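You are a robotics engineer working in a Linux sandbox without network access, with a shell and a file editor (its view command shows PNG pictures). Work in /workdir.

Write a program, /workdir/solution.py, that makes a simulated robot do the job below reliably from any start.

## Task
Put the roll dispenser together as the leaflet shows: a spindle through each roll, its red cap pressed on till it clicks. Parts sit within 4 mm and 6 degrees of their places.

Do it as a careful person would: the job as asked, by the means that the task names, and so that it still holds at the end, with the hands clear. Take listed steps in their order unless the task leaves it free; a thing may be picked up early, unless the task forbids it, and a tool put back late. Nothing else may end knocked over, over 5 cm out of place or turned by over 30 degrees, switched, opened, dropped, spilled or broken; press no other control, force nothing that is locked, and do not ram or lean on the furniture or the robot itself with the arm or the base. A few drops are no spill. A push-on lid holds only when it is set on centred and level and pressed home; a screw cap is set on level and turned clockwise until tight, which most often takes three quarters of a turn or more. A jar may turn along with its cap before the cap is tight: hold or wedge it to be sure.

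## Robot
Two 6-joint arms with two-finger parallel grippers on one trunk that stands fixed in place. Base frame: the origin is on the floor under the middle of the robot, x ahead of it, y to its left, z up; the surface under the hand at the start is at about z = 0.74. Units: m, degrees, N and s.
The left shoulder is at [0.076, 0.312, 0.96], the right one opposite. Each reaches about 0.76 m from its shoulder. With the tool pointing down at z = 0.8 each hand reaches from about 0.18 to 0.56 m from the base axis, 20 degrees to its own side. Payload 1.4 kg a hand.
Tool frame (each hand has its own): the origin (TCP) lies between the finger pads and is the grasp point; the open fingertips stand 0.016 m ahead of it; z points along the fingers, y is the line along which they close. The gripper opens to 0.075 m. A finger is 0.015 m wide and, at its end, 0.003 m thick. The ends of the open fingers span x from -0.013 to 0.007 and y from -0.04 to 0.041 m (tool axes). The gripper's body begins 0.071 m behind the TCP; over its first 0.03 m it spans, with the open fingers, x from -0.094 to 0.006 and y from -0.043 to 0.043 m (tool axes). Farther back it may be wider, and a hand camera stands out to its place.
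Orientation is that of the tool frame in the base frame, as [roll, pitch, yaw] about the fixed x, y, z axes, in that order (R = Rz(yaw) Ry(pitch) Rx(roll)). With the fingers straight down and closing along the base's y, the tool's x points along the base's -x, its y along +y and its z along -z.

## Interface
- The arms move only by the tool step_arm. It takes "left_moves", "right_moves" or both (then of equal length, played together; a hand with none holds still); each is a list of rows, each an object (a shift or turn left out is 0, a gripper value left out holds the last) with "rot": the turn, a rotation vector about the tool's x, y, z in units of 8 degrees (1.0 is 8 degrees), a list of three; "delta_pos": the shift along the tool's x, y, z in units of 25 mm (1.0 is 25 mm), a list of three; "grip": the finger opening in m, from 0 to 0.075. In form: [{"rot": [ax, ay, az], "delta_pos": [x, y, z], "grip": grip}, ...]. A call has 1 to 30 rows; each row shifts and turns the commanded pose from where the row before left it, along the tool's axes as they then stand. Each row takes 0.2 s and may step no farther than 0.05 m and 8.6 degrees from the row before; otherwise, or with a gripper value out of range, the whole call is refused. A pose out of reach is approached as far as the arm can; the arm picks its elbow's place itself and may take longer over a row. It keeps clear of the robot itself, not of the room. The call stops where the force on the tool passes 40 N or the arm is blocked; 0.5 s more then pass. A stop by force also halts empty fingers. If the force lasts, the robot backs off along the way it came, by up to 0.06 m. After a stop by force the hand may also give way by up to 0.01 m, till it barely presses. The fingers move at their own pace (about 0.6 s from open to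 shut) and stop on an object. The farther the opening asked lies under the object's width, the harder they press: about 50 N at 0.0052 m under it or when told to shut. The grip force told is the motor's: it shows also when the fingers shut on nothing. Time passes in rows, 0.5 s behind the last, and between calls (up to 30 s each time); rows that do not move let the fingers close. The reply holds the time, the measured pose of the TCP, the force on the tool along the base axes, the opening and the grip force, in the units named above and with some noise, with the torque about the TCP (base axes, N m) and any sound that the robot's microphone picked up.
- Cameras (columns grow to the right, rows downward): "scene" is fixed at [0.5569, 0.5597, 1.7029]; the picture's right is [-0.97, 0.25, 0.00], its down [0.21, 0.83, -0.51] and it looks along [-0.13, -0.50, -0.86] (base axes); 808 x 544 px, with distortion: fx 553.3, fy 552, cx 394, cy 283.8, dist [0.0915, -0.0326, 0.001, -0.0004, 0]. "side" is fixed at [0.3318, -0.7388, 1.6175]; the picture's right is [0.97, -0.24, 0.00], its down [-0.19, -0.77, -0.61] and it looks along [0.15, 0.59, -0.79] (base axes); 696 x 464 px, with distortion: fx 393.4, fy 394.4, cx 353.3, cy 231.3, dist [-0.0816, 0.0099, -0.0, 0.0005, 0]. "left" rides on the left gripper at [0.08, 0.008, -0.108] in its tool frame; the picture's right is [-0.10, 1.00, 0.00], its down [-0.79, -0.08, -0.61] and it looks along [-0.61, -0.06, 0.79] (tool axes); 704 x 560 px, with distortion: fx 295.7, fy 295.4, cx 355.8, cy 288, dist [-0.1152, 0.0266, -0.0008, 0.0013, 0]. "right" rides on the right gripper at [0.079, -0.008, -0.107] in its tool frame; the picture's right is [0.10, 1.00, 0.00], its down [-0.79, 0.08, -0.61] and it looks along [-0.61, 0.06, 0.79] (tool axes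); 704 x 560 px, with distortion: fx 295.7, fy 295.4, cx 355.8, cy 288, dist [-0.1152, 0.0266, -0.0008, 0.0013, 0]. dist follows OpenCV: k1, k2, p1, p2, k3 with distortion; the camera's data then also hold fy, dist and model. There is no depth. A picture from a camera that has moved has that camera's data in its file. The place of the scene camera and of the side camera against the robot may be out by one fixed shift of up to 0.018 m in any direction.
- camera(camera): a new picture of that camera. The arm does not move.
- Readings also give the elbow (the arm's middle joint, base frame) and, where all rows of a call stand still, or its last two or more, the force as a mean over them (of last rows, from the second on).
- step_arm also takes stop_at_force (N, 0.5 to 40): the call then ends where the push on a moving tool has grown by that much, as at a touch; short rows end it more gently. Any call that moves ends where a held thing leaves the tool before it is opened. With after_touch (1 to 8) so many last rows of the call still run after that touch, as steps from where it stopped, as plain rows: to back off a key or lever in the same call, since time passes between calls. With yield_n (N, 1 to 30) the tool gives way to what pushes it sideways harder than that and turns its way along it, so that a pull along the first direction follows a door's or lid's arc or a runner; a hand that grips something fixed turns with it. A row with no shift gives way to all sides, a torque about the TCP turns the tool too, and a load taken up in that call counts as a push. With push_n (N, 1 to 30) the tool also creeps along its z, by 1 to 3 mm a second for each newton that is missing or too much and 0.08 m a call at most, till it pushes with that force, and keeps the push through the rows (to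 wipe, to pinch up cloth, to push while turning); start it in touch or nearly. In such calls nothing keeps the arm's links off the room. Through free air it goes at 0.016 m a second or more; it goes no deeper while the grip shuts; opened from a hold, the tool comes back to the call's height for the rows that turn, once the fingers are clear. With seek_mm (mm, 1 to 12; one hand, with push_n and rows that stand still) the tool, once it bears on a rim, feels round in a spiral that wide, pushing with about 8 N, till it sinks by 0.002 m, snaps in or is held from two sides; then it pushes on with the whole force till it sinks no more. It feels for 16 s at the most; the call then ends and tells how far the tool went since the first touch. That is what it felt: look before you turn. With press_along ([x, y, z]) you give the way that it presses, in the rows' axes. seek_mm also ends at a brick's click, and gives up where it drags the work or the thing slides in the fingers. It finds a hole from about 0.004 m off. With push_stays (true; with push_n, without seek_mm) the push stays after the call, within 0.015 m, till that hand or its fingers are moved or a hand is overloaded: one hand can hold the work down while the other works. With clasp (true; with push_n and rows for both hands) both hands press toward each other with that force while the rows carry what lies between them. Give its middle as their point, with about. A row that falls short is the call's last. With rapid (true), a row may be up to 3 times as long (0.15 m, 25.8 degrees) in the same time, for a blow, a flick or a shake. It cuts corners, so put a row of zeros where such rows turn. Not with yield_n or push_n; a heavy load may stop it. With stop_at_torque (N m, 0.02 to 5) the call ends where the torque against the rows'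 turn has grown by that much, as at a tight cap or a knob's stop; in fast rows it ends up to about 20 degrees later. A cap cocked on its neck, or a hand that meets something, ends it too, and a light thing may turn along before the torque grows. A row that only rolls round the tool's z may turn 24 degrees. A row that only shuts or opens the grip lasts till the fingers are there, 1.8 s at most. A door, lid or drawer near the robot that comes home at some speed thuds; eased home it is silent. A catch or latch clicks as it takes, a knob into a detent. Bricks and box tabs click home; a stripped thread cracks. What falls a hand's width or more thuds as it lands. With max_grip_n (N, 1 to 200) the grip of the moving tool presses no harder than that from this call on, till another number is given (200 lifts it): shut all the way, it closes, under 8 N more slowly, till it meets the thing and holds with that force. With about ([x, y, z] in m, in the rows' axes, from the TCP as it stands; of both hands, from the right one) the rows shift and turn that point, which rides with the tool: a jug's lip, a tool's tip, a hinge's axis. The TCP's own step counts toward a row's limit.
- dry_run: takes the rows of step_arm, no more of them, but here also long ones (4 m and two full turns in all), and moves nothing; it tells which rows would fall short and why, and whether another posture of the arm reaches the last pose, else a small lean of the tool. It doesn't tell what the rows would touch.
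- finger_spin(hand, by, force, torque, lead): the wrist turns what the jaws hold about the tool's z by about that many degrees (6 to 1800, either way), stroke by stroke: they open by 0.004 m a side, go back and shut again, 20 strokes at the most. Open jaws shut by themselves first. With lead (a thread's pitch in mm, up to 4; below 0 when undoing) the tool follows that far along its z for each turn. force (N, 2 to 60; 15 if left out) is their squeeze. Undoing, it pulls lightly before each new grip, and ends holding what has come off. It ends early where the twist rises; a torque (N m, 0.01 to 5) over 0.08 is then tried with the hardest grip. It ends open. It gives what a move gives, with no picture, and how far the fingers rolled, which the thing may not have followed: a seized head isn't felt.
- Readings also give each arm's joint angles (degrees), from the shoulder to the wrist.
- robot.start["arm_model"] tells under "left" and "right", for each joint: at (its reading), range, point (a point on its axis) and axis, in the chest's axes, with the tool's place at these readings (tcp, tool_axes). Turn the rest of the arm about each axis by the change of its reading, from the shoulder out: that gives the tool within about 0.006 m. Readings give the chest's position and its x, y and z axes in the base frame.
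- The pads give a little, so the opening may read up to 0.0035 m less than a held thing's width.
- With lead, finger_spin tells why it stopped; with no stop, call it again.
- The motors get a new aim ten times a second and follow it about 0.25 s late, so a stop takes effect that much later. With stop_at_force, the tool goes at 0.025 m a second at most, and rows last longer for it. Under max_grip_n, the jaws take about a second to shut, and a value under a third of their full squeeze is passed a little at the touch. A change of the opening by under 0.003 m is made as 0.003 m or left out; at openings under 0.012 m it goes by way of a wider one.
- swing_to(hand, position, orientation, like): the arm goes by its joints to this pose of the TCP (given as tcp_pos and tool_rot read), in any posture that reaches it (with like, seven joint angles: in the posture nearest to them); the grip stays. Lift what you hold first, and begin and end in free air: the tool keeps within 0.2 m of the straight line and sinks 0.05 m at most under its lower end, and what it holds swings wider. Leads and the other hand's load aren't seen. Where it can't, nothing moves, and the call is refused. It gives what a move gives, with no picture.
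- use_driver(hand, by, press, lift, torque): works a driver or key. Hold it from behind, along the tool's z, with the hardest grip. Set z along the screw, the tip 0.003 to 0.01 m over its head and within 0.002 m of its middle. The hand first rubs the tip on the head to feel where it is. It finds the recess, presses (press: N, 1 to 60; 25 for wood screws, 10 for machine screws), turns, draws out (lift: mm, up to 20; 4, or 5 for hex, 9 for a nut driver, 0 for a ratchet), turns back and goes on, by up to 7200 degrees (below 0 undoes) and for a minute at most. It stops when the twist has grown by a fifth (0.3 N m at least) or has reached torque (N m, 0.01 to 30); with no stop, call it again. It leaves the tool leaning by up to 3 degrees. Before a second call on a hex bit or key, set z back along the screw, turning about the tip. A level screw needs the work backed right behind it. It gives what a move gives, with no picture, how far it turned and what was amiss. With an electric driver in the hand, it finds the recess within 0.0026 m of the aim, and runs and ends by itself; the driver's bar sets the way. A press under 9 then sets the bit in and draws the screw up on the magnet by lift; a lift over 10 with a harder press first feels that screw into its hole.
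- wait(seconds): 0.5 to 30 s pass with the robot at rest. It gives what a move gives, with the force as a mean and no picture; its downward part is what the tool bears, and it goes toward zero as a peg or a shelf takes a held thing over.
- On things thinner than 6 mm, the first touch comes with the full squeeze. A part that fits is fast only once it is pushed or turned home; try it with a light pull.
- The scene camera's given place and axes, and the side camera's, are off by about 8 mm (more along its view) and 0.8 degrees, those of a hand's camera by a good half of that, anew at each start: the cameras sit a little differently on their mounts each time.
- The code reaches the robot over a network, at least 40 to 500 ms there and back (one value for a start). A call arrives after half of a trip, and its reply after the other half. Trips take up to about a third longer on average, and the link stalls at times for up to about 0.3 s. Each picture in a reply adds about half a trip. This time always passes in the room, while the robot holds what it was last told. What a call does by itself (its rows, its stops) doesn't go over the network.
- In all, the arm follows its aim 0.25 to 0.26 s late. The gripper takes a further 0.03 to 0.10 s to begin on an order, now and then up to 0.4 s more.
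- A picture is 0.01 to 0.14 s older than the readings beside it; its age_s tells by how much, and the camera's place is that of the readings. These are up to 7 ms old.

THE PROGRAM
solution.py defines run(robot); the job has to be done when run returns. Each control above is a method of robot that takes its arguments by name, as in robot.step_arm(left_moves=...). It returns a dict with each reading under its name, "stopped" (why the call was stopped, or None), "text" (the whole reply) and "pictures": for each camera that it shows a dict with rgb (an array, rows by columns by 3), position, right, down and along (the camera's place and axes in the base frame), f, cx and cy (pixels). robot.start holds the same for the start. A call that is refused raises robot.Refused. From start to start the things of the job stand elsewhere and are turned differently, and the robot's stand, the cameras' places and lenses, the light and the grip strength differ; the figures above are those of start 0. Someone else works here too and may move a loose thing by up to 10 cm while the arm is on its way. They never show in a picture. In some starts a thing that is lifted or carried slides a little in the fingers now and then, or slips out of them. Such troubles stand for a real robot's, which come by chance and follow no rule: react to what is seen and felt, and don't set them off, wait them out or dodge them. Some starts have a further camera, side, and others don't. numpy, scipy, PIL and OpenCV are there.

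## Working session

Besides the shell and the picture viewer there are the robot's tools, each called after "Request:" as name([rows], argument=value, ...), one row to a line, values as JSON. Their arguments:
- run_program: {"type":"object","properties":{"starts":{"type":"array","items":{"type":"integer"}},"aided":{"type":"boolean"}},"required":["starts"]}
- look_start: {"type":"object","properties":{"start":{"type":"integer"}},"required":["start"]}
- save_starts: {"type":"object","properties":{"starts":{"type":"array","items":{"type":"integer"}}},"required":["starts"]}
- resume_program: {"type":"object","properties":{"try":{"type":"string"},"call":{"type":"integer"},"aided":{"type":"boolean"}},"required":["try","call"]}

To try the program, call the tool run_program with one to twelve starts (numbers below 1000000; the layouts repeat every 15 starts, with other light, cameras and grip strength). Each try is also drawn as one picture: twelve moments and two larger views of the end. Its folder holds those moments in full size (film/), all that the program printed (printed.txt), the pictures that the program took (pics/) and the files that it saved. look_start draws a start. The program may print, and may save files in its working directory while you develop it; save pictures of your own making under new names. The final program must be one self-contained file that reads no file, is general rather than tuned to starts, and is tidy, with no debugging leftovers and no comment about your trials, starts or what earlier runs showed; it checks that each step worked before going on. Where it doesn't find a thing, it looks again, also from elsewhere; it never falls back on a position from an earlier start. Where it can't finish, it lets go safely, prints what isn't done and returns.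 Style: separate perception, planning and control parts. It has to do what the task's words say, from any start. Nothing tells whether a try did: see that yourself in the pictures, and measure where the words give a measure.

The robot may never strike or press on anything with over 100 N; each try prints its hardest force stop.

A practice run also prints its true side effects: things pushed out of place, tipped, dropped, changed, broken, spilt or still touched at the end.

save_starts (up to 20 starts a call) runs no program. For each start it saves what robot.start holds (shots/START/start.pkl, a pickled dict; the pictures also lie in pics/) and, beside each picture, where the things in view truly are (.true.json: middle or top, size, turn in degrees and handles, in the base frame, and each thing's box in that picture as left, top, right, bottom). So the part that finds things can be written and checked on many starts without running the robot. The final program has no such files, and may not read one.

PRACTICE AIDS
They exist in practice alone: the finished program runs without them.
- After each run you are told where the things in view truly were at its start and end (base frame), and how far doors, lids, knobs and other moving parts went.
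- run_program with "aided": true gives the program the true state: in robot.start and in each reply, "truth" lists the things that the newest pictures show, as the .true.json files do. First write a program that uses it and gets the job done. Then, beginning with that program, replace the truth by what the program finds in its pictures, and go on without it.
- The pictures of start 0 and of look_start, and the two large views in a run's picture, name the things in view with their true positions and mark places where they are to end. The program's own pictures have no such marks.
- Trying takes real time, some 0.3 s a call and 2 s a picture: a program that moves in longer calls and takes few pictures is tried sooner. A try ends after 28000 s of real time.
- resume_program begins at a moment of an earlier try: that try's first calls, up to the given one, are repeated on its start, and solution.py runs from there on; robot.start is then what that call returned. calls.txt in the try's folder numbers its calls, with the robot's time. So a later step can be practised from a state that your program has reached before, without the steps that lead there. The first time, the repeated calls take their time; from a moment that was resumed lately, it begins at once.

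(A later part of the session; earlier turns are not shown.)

Request:
run_program(starts=[4], aided=true)

```text
start 4: the program ran to its end; ended at 52 s after 44 calls; force stops 0; side effects: none; picture: runs/003_start4/film.png
truly, at the start (base frame, m): dispenser frame middle [0.493, -0.258, 0.769], turned -93.0 degrees; baking paper refill middle [0.507, -0.023, 0.762], turned -89.0 degrees; cling film refill middle [0.711, 0.067, 0.762], turned -25.0 degrees; food bag refill middle [0.256, -0.202, 0.762], turned -96.0 degrees; spindle middle [0.441, -0.524, 0.761], turned -4.0 degrees; spindle middle [0.501, -0.528, 0.761], turned -4.0 degrees; spindle middle [0.561, -0.532, 0.761], turned -4.0 degrees; guide bar middle [0.291, -0.575, 0.751], turned -58.0 degrees; end cap middle [0.324, 0.133, 0.754], turned 26.0 degrees; end cap middle [0.359, 0.228, 0.754], turned 25.0 degrees; end cap middle [0.458, 0.16, 0.754], turned 2.0 degrees; spindle rest middle [0.501, -0.517, 0.752], turned -94.0 degrees; leaflet middle [0.724, -0.283, 0.873], turned -88.0 degrees
truly, at the end (base frame, m): dispenser frame middle [0.493, -0.258, 0.769], turned -93.0 degrees; baking paper refill middle [0.507, -0.023, 0.762], turned -89.0 degrees; cling film refill middle [0.711, 0.067, 0.762], turned -25.0 degrees; food bag refill middle [0.256, -0.202, 0.762], turned -96.0 degrees; spindle middle [0.441, -0.524, 0.761], turned -4.0 degrees; spindle middle [0.501, -0.528, 0.761], turned -4.0 degrees; spindle middle [0.561, -0.532, 0.761], turned -4.0 degrees; guide bar middle [0.269, -0.586, 0.751], turned -67.0 degrees; end cap middle [0.324, 0.133, 0.754], turned 26.0 degrees; end cap middle [0.359, 0.228, 0.754], turned 25.0 degrees; end cap middle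 [0.458, 0.16, 0.754], turned 2.0 degrees; leaflet middle [0.724, -0.283, 0.873], turned -88.0 degrees; spindle rest middle [0.501, -0.517, 0.752], turned -94.0 degrees; red label screen middle [0.407, 0.525, 0.746], turned -85.0 degrees
'stopped', 'text', 'taken', 'truth', 'pictures'] 3.5664639472961426
go right [ 0.5  -0.34  0.84] err [-10.9   0.2  -3.8] [ -0.2 -14.   -0.3] 19.8 [] 2.9755990505218506
cam None ['stopped', 'text', 'taken', 'truth', 'pictures'] 2.712932825088501
go right [ 0.5  -0.5   0.85] err [-12.1  -2.1  -4.6] [ -0.4 -14.4  -0.1] 21.7 [] 4.234862327575684
cam None ['stopped', 'text', 'taken', 'truth', 'pictures'] 2.6985387802124023
go right [ 0.5  -0.53  0.84] err [-11.8   0.5  -6.7] [  0.3 -14.4  -0.2] 25.0 [] 6.246152877807617
cam None ['stopped', 'text', 'taken', 'truth', 'pictures'] 3.5417537689208984
go right [ 0.3   -0.575  0.82 ] err [  1.    0.3 -54.9] [ -0.  -14.4  -0.1] 27.2 [] 5.694488286972046
cam None ['stopped', 'text', 'taken', 'truth', 'pictures'] 2.612952709197998
go right [ 0.3  -0.25  0.85] err [ -7.3   0.7 -55.3] [  0.4 -14.8   0.3] 30.1 [] 6.638282060623169
cam None ['stopped', 'text', 'taken', 'truth', 'pictures'] 3.442079782485962
go right [ 0.45 -0.28  0.96] err [-38.4  -0.4 -21.4] [ -0.2 -14.8  -0.1] 32.2 [] 4.457403659820557
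cam None ['stopped', 'text', 'taken', 'truth', 'pictures'] 2.6458423137664795
go right [ 0.58 -0.28  0.96] err [-45.8   0.5  10.4] [  0.3 -14.    0.1] 33.9 [] 3.7383151054382324
cam None ['stopped', 'text', 'taken', 'truth', 'pictures'] 2.572911262512207
go right [ 0.55 -0.38  0.92] err [-31.4   0.4   3.6] [ -0.  -14.8  -0.2] 35.7 [] 3.4665334224700928
cam None ['stopped', 'text', 'taken', 'truth', 'pictures'] 3.558279275894165
go right [ 0.55 -0.18  0.92] err [-33.2   0.2   4. ] [  0.6 -14.9   0.4] 37.8 [] 4.309134483337402
cam None ['stopped', 'text', 'taken', 'truth', 'pictures'] 2.502706289291382
go left [0.33 0.13 0.82] err [-2.9 -0.3  0.1] [ 0.   0.1 -0.3] 40.0 [] 4.785696268081665
cam None ['stopped', 'text', 'taken', 'truth', 'pictures'] 2.6239843368530273
go left [0.33 0.13 0.82] err [-0.2  0.4 -0.9] [ 0.1  0.4 -0.2] 43.3 [] 7.1120569705963135
cam None ['stopped', 'text', 'taken', 'truth', 'pictures'] 3.4178781509399414
go left [0.46 0.16 0.8 ] err [ 1.3 -0.7  1.7] [ 0.1 -0.2  0.1] 45.0 [] 3.878854513168335
cam None ['stopped', 'text', 'taken', 'truth', 'pictures'] 2.6083037853240967
go left [0.5  0.05 0.84] err [ 9.7  9.  -5.2] [-2.7 -4.3 13.9] 48.2 [] 6.855015516281128
cam None ['stopped', 'text', 'taken', 'truth', 'pictures'] 2.6836228370666504
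go left [0.5  0.08 0.84] err [-17.1  16.7  -8.6] [-0.2 -0.2 15.4] 51.6 [] 7.618343353271484
cam None ['stopped', 'text', 'taken', 'truth', 'pictures'] 3.6234891414642334
```

```bash
cd /workdir; ls runs/003_start4 runs/003_start4/pics; cut -c1-1200 runs/003_start4/printed.txt | head -70; head -20 runs/003_start4/calls.txt
```

```text
runs/003_start4:
calls.txt
film
film.png
log.pkl
pics
printed.txt
solution.py

runs/003_start4/pics:
000_left.json
000_left.png
000_right.json
000_right.png
000_scene.json
000_scene.png
000_side.json
000_side.png
003_right.json
003_right.png
007_right.json
007_right.png
009_right.json
009_right.png
011_right.json
011_right.png
014_right.json
014_right.png
016_right.json
016_right.png
019_right.json
019_right.png
021_right.json
021_right.png
023_right.json
023_right.png
026_right.json
026_right.png
028_right.json
028_right.png
031_right.json
031_right.png
033_right.json
033_right.png
035_right.json
035_right.png
038_right.json
038_right.png
040_right.json
040_right.png
042_left.json
042_left.png
045_left.json
045_left.png
047_left.json
047_left.png
049_left.json
049_left.png
052_left.json
052_left.png
/workdir/runs/003_start4 ['.link', 'solution.py', 'printed.txt', 'pics'] 3.13.15 (main, Aug  5 2026, 12:25:43) [GCC 15.3.0] 2
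['Refused', 'start']
[{'name': 'dispenser frame', 'centre': [0.493, -0.258, 0.769], 'size': [0.226, 0.208, 0.058], 'yaw': -93.0, 'tilt': 0, 'foot_top_z': [0.74, 0.798]}, {'name': 'baking paper refill', 'centre': [0.507, -0.023, 0.762], 'size': [0.2, 0.044, 0.044], 'yaw': -89.0, 'tilt': 0, 'foot_top_z': [0.74, 0.784]}, {'name': 'cling film refill', 'centre': [0.711, 0.067, 0.762], 'size': [0.2, 0.044, 0.044], 'yaw': -25.0, 'tilt': 0, 'foot_top_z': [0.74, 0.784]}, {'name': 'food bag refill', 'centre': [0.256, -0.202, 0.762], 'size': [0.2, 0.044, 0.044], 'yaw': -96.0, 'tilt': 0, 'foot_top_z': [0.74, 0.784]}, {'name': 'spindle', 'centre': [0.441, -0.524, 0.761], 'size': [0.028, 0.028, 0.266], 'yaw': -4.0, 'tilt': 90, 'foot_top_z': [0.746, 0.776]}, {'name': 'spindle', 'centre': [0.501, -0.528, 0.761], 'size': [0.028, 0.028, 0.266], 'yaw': -4.0, 'tilt': 90, 'foot_top_z': [0.746, 0.776]}, {'name': 'spindle', 'centre': [0.561, -0.532, 0.761], 'size': [0.028, 0.028, 0.266], 'yaw': -4.0, 'tilt': 90, 'foot_top_z': [0.746, 0.776]}, {'name': 'guide bar', 'centre': [0.291, -0.575, 0.751], 'size': [0.22, 0.02, 0.022], 'yaw': -58.0, 'tilt': 0, 'foot_top_z': [0.74, 0.762]}, {'name': 'end cap', 'centre': [0.324, 0.133, 
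go left [0.3  0.25 0.98] err [ 3.9  1.  -1.2] [ 0.3 -0.4  0.1] 2.5 [] 4.857429504394531
time: 2.5
left_tcp_pos: [0.3039, 0.251, 0.9788]
left_tool_rot: [179.7, 0.4, -179.9]
left_wrist_force: [2.1, -1.1, 0.0]
left_ft_torque: [0.02, -0.03, 0.0]
left_width: 0.0751
left_finger_force: 0.1
left_joint angles: [9.9, 4.0, 0.0, 100.7, 75.0, 90.4, 10.0]
left_elbow: [0.098, 0.2929, 1.2228]
right_tcp_pos: [0.2903, -0.2678, 0.9629]
right_tool_rot: [179.7, 0.1, -179.9]
right_wrist_force: [-1.1, -0.7, 0.6]
right_ft_torque: [0.0, -0.01, -0.02]
right_width: 0.0751
right_finger_force: 0.1
right_joint angles: [6.6, 0.9, 0.0, 107.5, 71.4, 89.8, 6.4]
right_elbow: [0.0842, -0.297, 1.2242]
left joints allow a turn about the tool's z of: [130.0, -110.0]
chest position: [-0.0, -0.0002, 0.9601]
chest axes: [[1.0, 0.0, 0.0], [0.0, 1.0, 0.0], [0.0, 0.0, 1.0]]
['stopped', 'text', 'time', 'left_tcp_pos', 'left_tool_rot', 'left_wrist_force', 'left_ft_torque', 'left_width', 'left_finger_force', 'left_joint angles', 'left_elbow', 'right_tcp_pos', 'right_tool_rot', 'right_wrist_force', 'right_ft_torque', 'right_width', 'right_finger_force', 'right_joint angles', 'right_elbow', "left joints allow a turn about the tool's z of", 'chest position', 'chest axes', 'truth', 'pictures']
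go right [ 0.45 -0.27  0.93] err [0.8 0.5 0.9] [ 0.2 -0.4 -0.1] 4.3 [] 3.317612648010254
cam None ['stopped', 'text', 'taken', 'truth', 'pictures'] 2.8820111751556396
taken
{'stopped': None, 'text': 'right hand would fall short: row 2, 3, 4, 5, 6, 7, 8, 9, 10 (row 2: joint 4 at its end (1 is at the shoulder); short by 0.017 m and 0.0 degrees; no clear posture reaches the last pose from here)', 'right hand would fall short': 'row 2, 3, 4, 5, 6, 7, 8, 9, 10 (row 2: joint 4 at its end (1 is at the shoulder); short by 0.017 m and 0.0 degrees; no clear posture reaches the last pose from here)', 'truth': [{'name': 'dispenser frame', 'centre': [0.493, -0.258, 0.769], 'size': [0.226, 0.208, 0.058], 'yaw': -93.0, 'tilt': 0, 'foot_top_z': [0.74, 0.798]}, {'name': 'baking paper refill', 'centre': [0.507, -0.023, 0.762], 'size': [0.2, 0.044, 0.044], 'yaw': -89.0, 'tilt': 0, 'foot_top_z': [0.74, 0.784]}, {'name': 'cling film refill', 'centre': [0.711, 0.067, 0.762], 'size': [0.2, 0.044, 0.044], 'yaw': -25.0, 'tilt': 0, 'foot_top_z': [0.74, 0.784]}, {'name': 'food bag refill', 'centre': [0.256, -0.202, 0.762], 'size': [0.2, 0.044, 0.044], 'yaw': -96.0, 'tilt': 0, 'foot_top_z': [0.74, 0.784]}, {'name': 'spindle', 'centre': [0.441, -0.524, 0.761], 'size': [0.028, 0.028, 0.266], 'yaw': -4.0, 'tilt': 90, 'foot_top_z': [0.746, 0.776]}, {'name': 'spindle', 'centre': [0.5
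go right [ 0.5  -0.27  0.86] err [-1.  -0.9  1.2] [ 0.2 -0.  -0.1] 5.7 [] 2.5848450660705566
cam None ['stopped', 'text', 'taken', 'truth', 'pictures'] 3.569138288497925
go right [ 0.52 -0.27  0.86] err [-16.3  -1.2   0.2] [ -0.1 -14.8  -0.3] 6.8 [] 2.2633886337280273
cam None ['stopped', 'text', 'taken', 'truth', 'pictures'] 2.511152982711792
go right [ 0.5  -0.27  0.86] err [-17.   -0.1  -6.8] [ -0.2 -14.2  -0.2] 10.4 [] 7.572396516799927
cam None ['stopped', 'text', 'taken', 'truth', 'pictures'] 2.652430295944214
go right [ 0.5  -0.2   0.84] err [-10.6   1.8  -4. ] [  0.3 -14.7   0.3] 11.7 [] 2.7522623538970947
cam None ['stopped', 'text', 'taken', 'truth', 'pictures'] 3.7303364276885986
go right [ 0.5  -0.27  0.86] err [-15.9  -0.4  -7.3] [ -0.1 -14.3   0.3] 15.1 [] 7.701721668243408
cam None ['stopped', 'text', 'taken', 'truth', 'pictures'] 2.745727062225342
go right [ 0.5  -0.27  0.86] err [-16.4   0.6  -7. ] [ -0.1 -14.    0.3] 18.4 [] 7.429056644439697
cam None ['stopped', 'text', 'taken', 'truth', 'pictures'] 3.5664639472961426
go right [ 0.5  -0.34  0.84] err [-10.9   0.2  -3.8] [ -0.2 -14.   -0.3] 19.8 [] 2.9755990505218506
cam None ['stopped', 'text', 'taken', 'truth', 'pictures'] 2.712932825088501
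go right [ 0.5  -0.5   0.85] err [-12.1  -2.1  -4.6] [ -0.4 -14.4  -0.1] 21.7 [] 4.234862327575684
cam None ['stopped', 'text', 'taken', 'truth', 'pictures'] 2.6985387802124023
go right [ 0.5  -0.53  0.84] err [-11.8   0.5  -6.7] [  0.3 -14.4  -0.2] 25.0 [] 6.246152877807617
cam None ['stopped', 'text', 'taken', 'truth', 'pictures'] 3.5417537689208984
go right [ 0.3   -0.575  0.82 ] err [  1.    0.3 -54.9] [ -0.  -14.4  -0.1] 27.2 [] 5.694488286972046
cam None ['stopped', 'text', 'taken', 'truth', 'pictures'] 2.612952709197998
go right [ 0.3  -0.25  0.85] err [ -7.3   0.7 -55.3] [  0.4 -14.8   0.3] 30.1 [] 6.638282060623169
cam None ['stopped', 'text', 'taken', 'truth', 'pictures'] 3.442079782485962
go right [ 0.45 -0.28  0.96] err [-38.4  -0.4 -21.4] [ -0.2 -14.8  -0.1] 32.2 [] 4.457403659820557
cam None ['stopped', 'text', 'taken', 'truth', 'pictures'] 2.6458423137664795
go right [ 0.58 -0.28  0.96] err [-45.8   0.5  10.4] [  0.3 -14.    0.1] 33.9 [] 3.7383151054382324
cam None ['stopped', 'text', 'taken', 'truth', 'pictures'] 2.572911262512207
go right [ 0.55 -0.38  0.92] err [-31.4   0.4   3.6] [ -0.  -14.8  -0.2] 35.7 [] 3.4665334224700928
cam None ['stopped', 'text', 'taken', 'truth', 'pictures'] 3.558279275894165
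go right [ 0.55 -0.18  0.92] err [-33.2   0.2   4. ] [  0.6 -14.9   0.4] 37.8 [] 4.309134483337402
cam None ['stopped', 'text', 'taken', 'truth', 'pictures'] 2.502706289291382
go left [0.33 0.13 0.82] err [-2.9 -0.3  0.1] [ 0.   0.1 -0.3] 40.0 [] 4.785696268081665
cam None ['stopped', 'text', 'taken', 'truth', 'pictures'] 2.6239843368530273
go left [0.33 0.13 0.82] err [-0.2  0.4 -0.9] [ 0.1  0.4 -0.2] 43.3 [] 7.1120569705963135
cam None ['stopped', 'text', 'taken', 'truth', 'pictures'] 3.4178781509399414
go left [0.46 0.16 0.8 ] err [ 1.3 -0.7  1.7] [ 0.1 -0.2  0.1] 45.0 [] 3.878854513168335
cam None ['stopped', 'text', 'taken', 'truth', 'pictures'] 2.6083037853240967
go left [0.5  0.05 0.84] err [ 9.7  9.  -5.2] [-2.7 -4.3 13.9] 48.2 [] 6.855015516281128
cam None ['stopped', 'text', 'taken', 'truth', 'pictures'] 2.6836228370666504
go left [0.5  0.08 0.84] err [-17.1  16.7  -8.6] [-0.2 -0.2 15.4] 51.6 [] 7.618343353271484
cam None ['stopped', 'text', 'taken', 'truth', 'pictures'] 3.6234891414642334
1 2.5 s step_arm
2 4.3 s step_arm
3 4.3 s camera
4 4.5 s dry_run
5 5.7 s step_arm
6 5.8 s camera
7 6.8 s step_arm
8 6.9 s camera
9 10.4 s step_arm
10 10.5 s camera
11 11.7 s step_arm
12 11.8 s camera
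13 15.1 s step_arm
14 15.2 s camera
15 18.4 s step_arm
16 18.5 s camera
17 19.8 s step_arm
18 19.8 s camera
19 21.7 s step_arm
20 21.8 s camera
```

View /workdir/runs/003_start4/film.png

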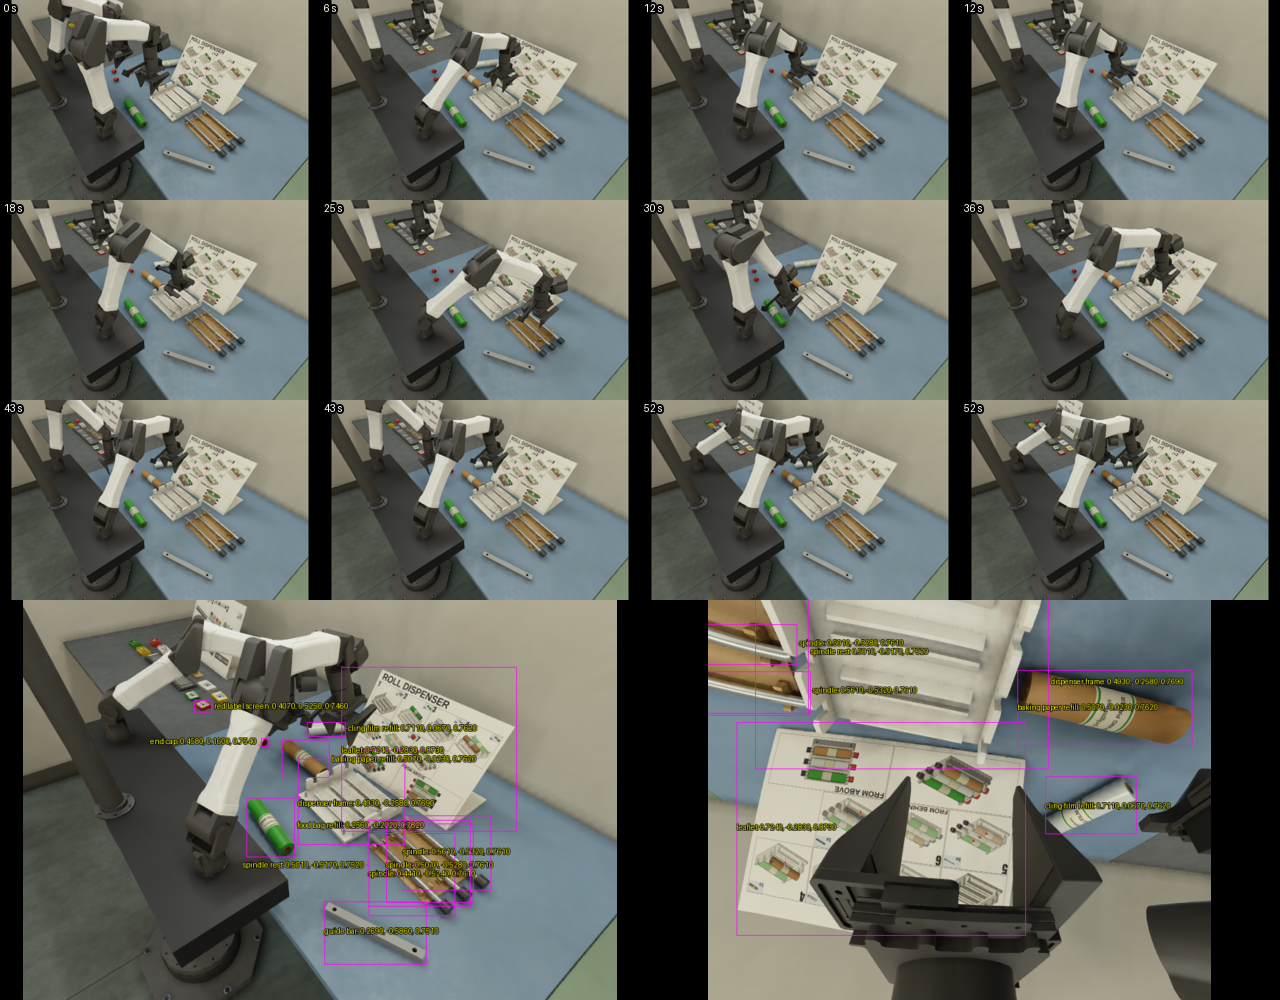

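```bash
cd /workdir; cat > mont.py <<'EOF'
import sys,cv2,numpy as np,os
def mont(files,out,cols=2,scale=1.0):
    ims=[]
    for f in files:
        im=cv2.imread(f) if isinstance(f,str) else f
        if isinstance(f,str): cv2.putText(im,os.path.basename(f),(5,20),0,0.6,(0,255,255),2)
        ims.append(cv2.resize(im,None,fx=scale,fy=scale,interpolation=cv2.INTER_AREA if scale<1 else cv2.INTER_CUBIC))
    h=max(i.shape[0] for i in ims); w=max(i.shape[1] for i in ims)
    rows=(len(ims)+cols-1)//cols
    M=np.zeros((rows*h,cols*w,3),np.uint8)
    for k,i in enumerate(ims):
        M[k//cols*h:k//cols*h+i.shape[0],k%cols*w:k%cols*w+i.shape[1]]=i
    cv2.imwrite(out,M)
if __name__=='__main__':
    mont(sys.argv[4:],sys.argv[1],int(sys.argv[2]),float(sys.argv[3]))
EOF
P=runs/003_start4/pics; python3 mont.py v/a.png 2 1.2 $P/003_right.png $P/007_right.png $P/014_right.png $P/019_right.png;  python3 mont.py v/b.png 2 1.2 $P/023_right.png $P/026_right.png $P/042_left.png $P/047_left.png; python3 -c "
import cv2
im=cv2.imread('$P/035_right.png'); cv2.imwrite('v/c.png',cv2.resize(im[::-1,::-1][60:420,100:600],None,fx=3,fy=3,interpolation=cv2.INTER_CUBIC))"
```

```text
(no output)
```

View /workdir/v/a.png

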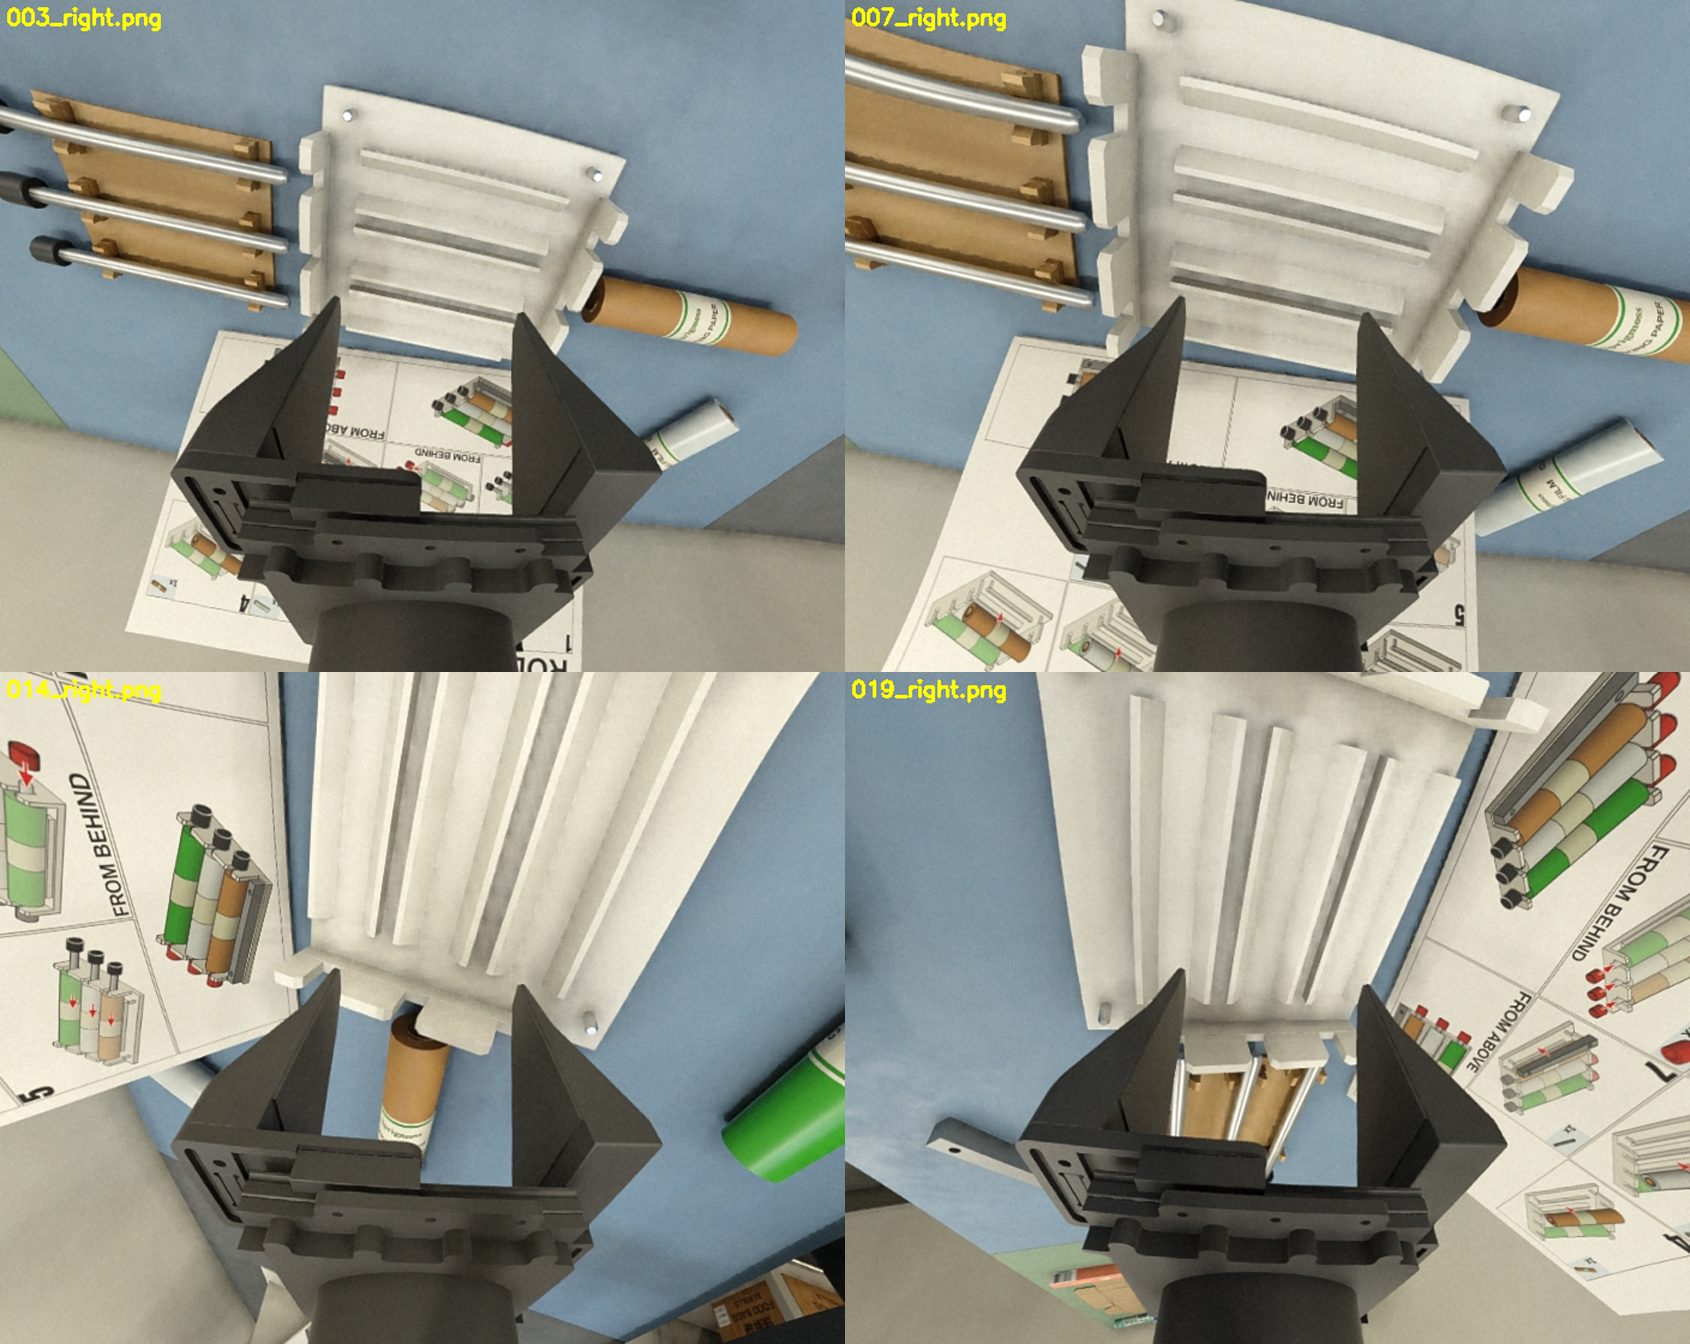

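View /workdir/v/b.png

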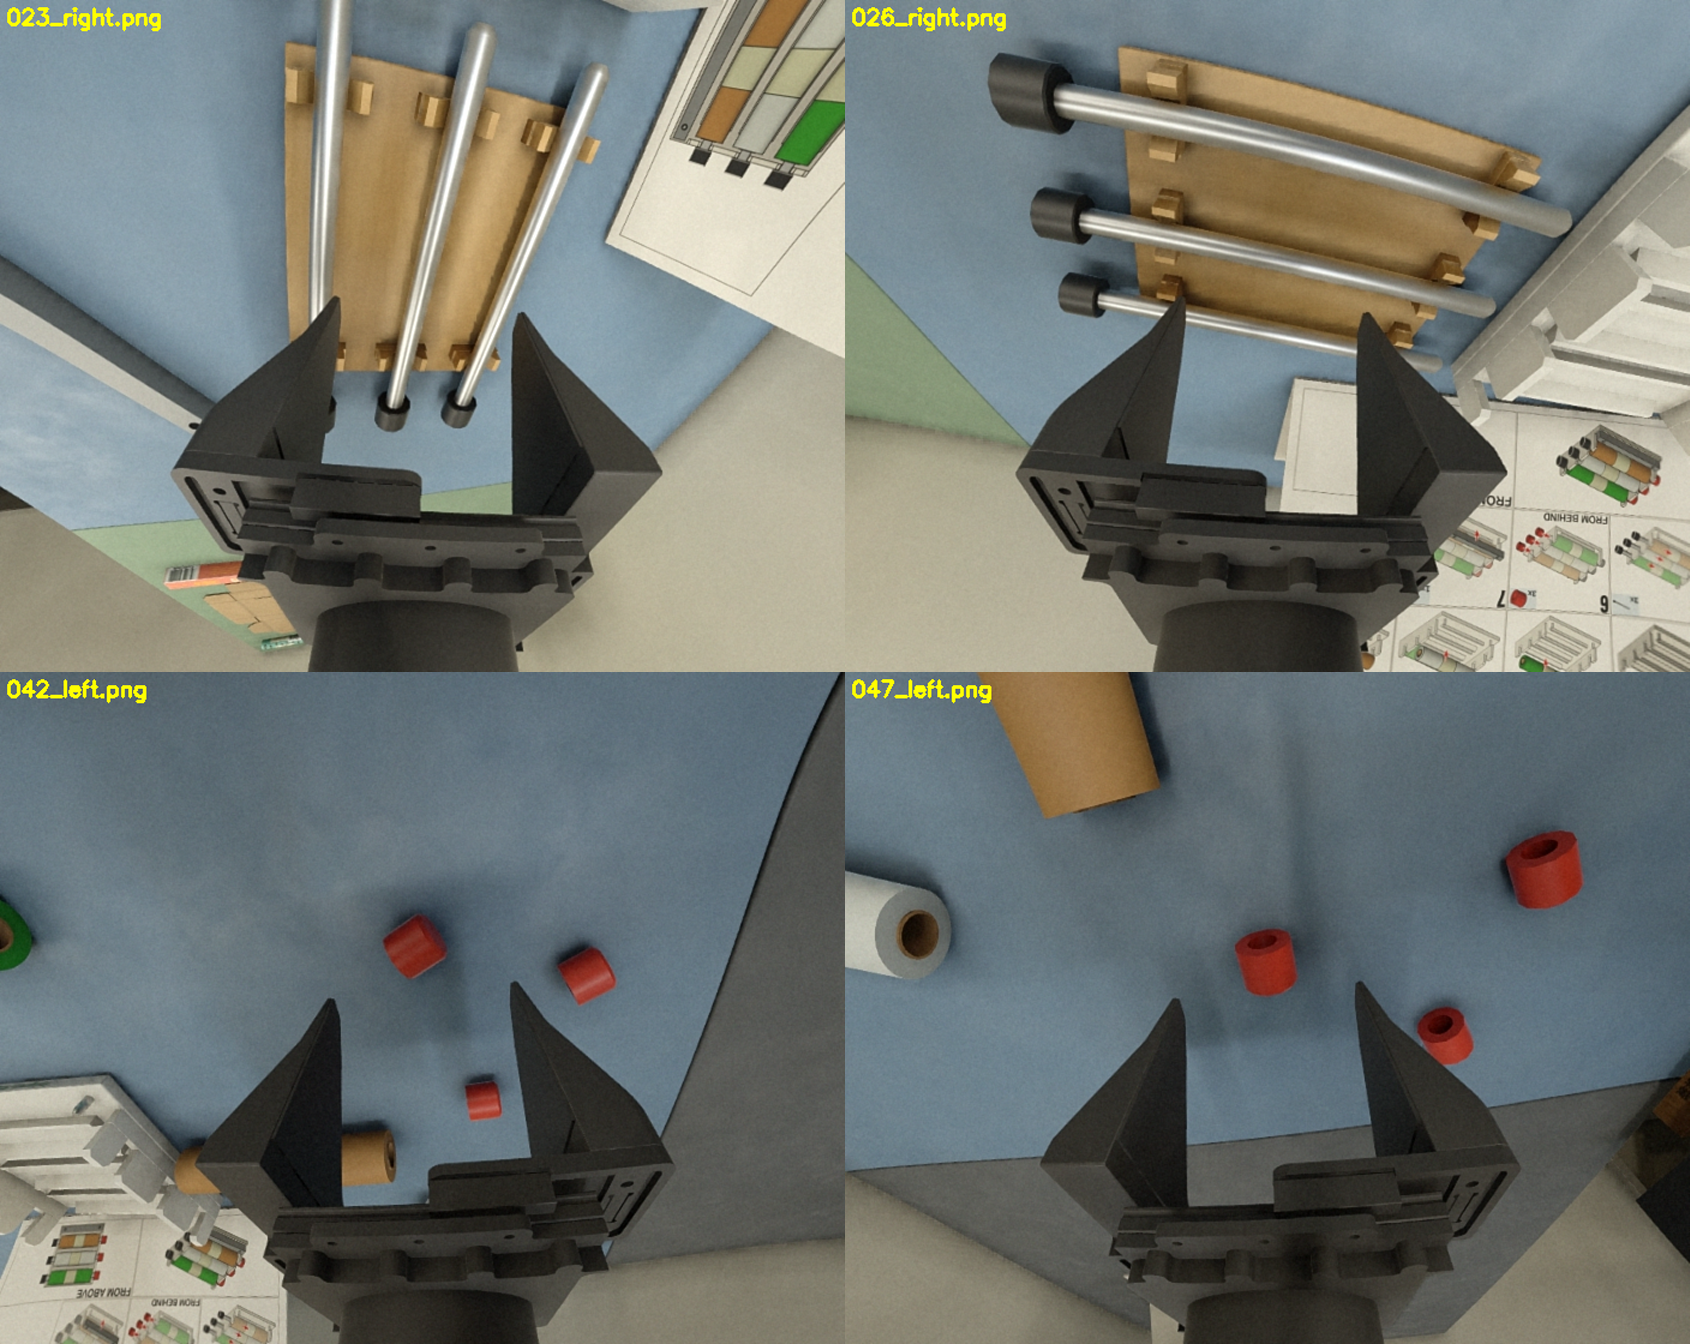

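View /workdir/v/c.png

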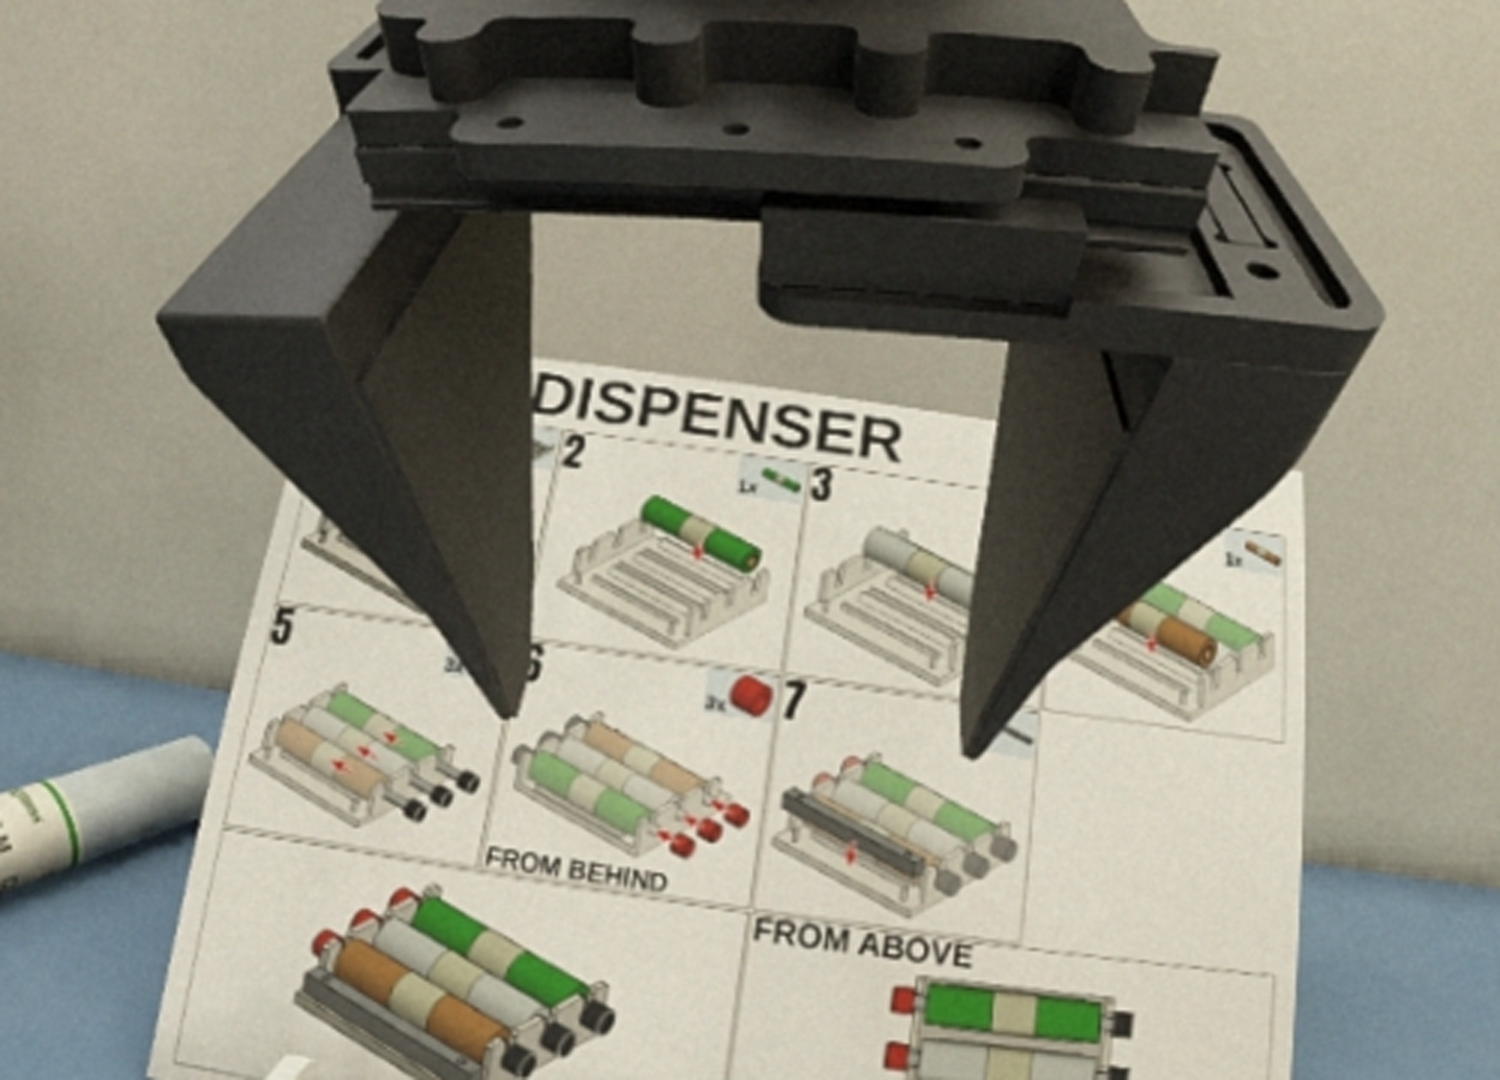

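```bash
cd /workdir; P=runs/003_start4/pics; python3 mont.py v/a.png 3 0.9 $P/009_right.png $P/011_right.png $P/016_right.png $P/021_right.png $P/028_right.png $P/031_right.png $P/049_left.png $P/052_left.png $P/045_left.png
```

```text
(no output)
```

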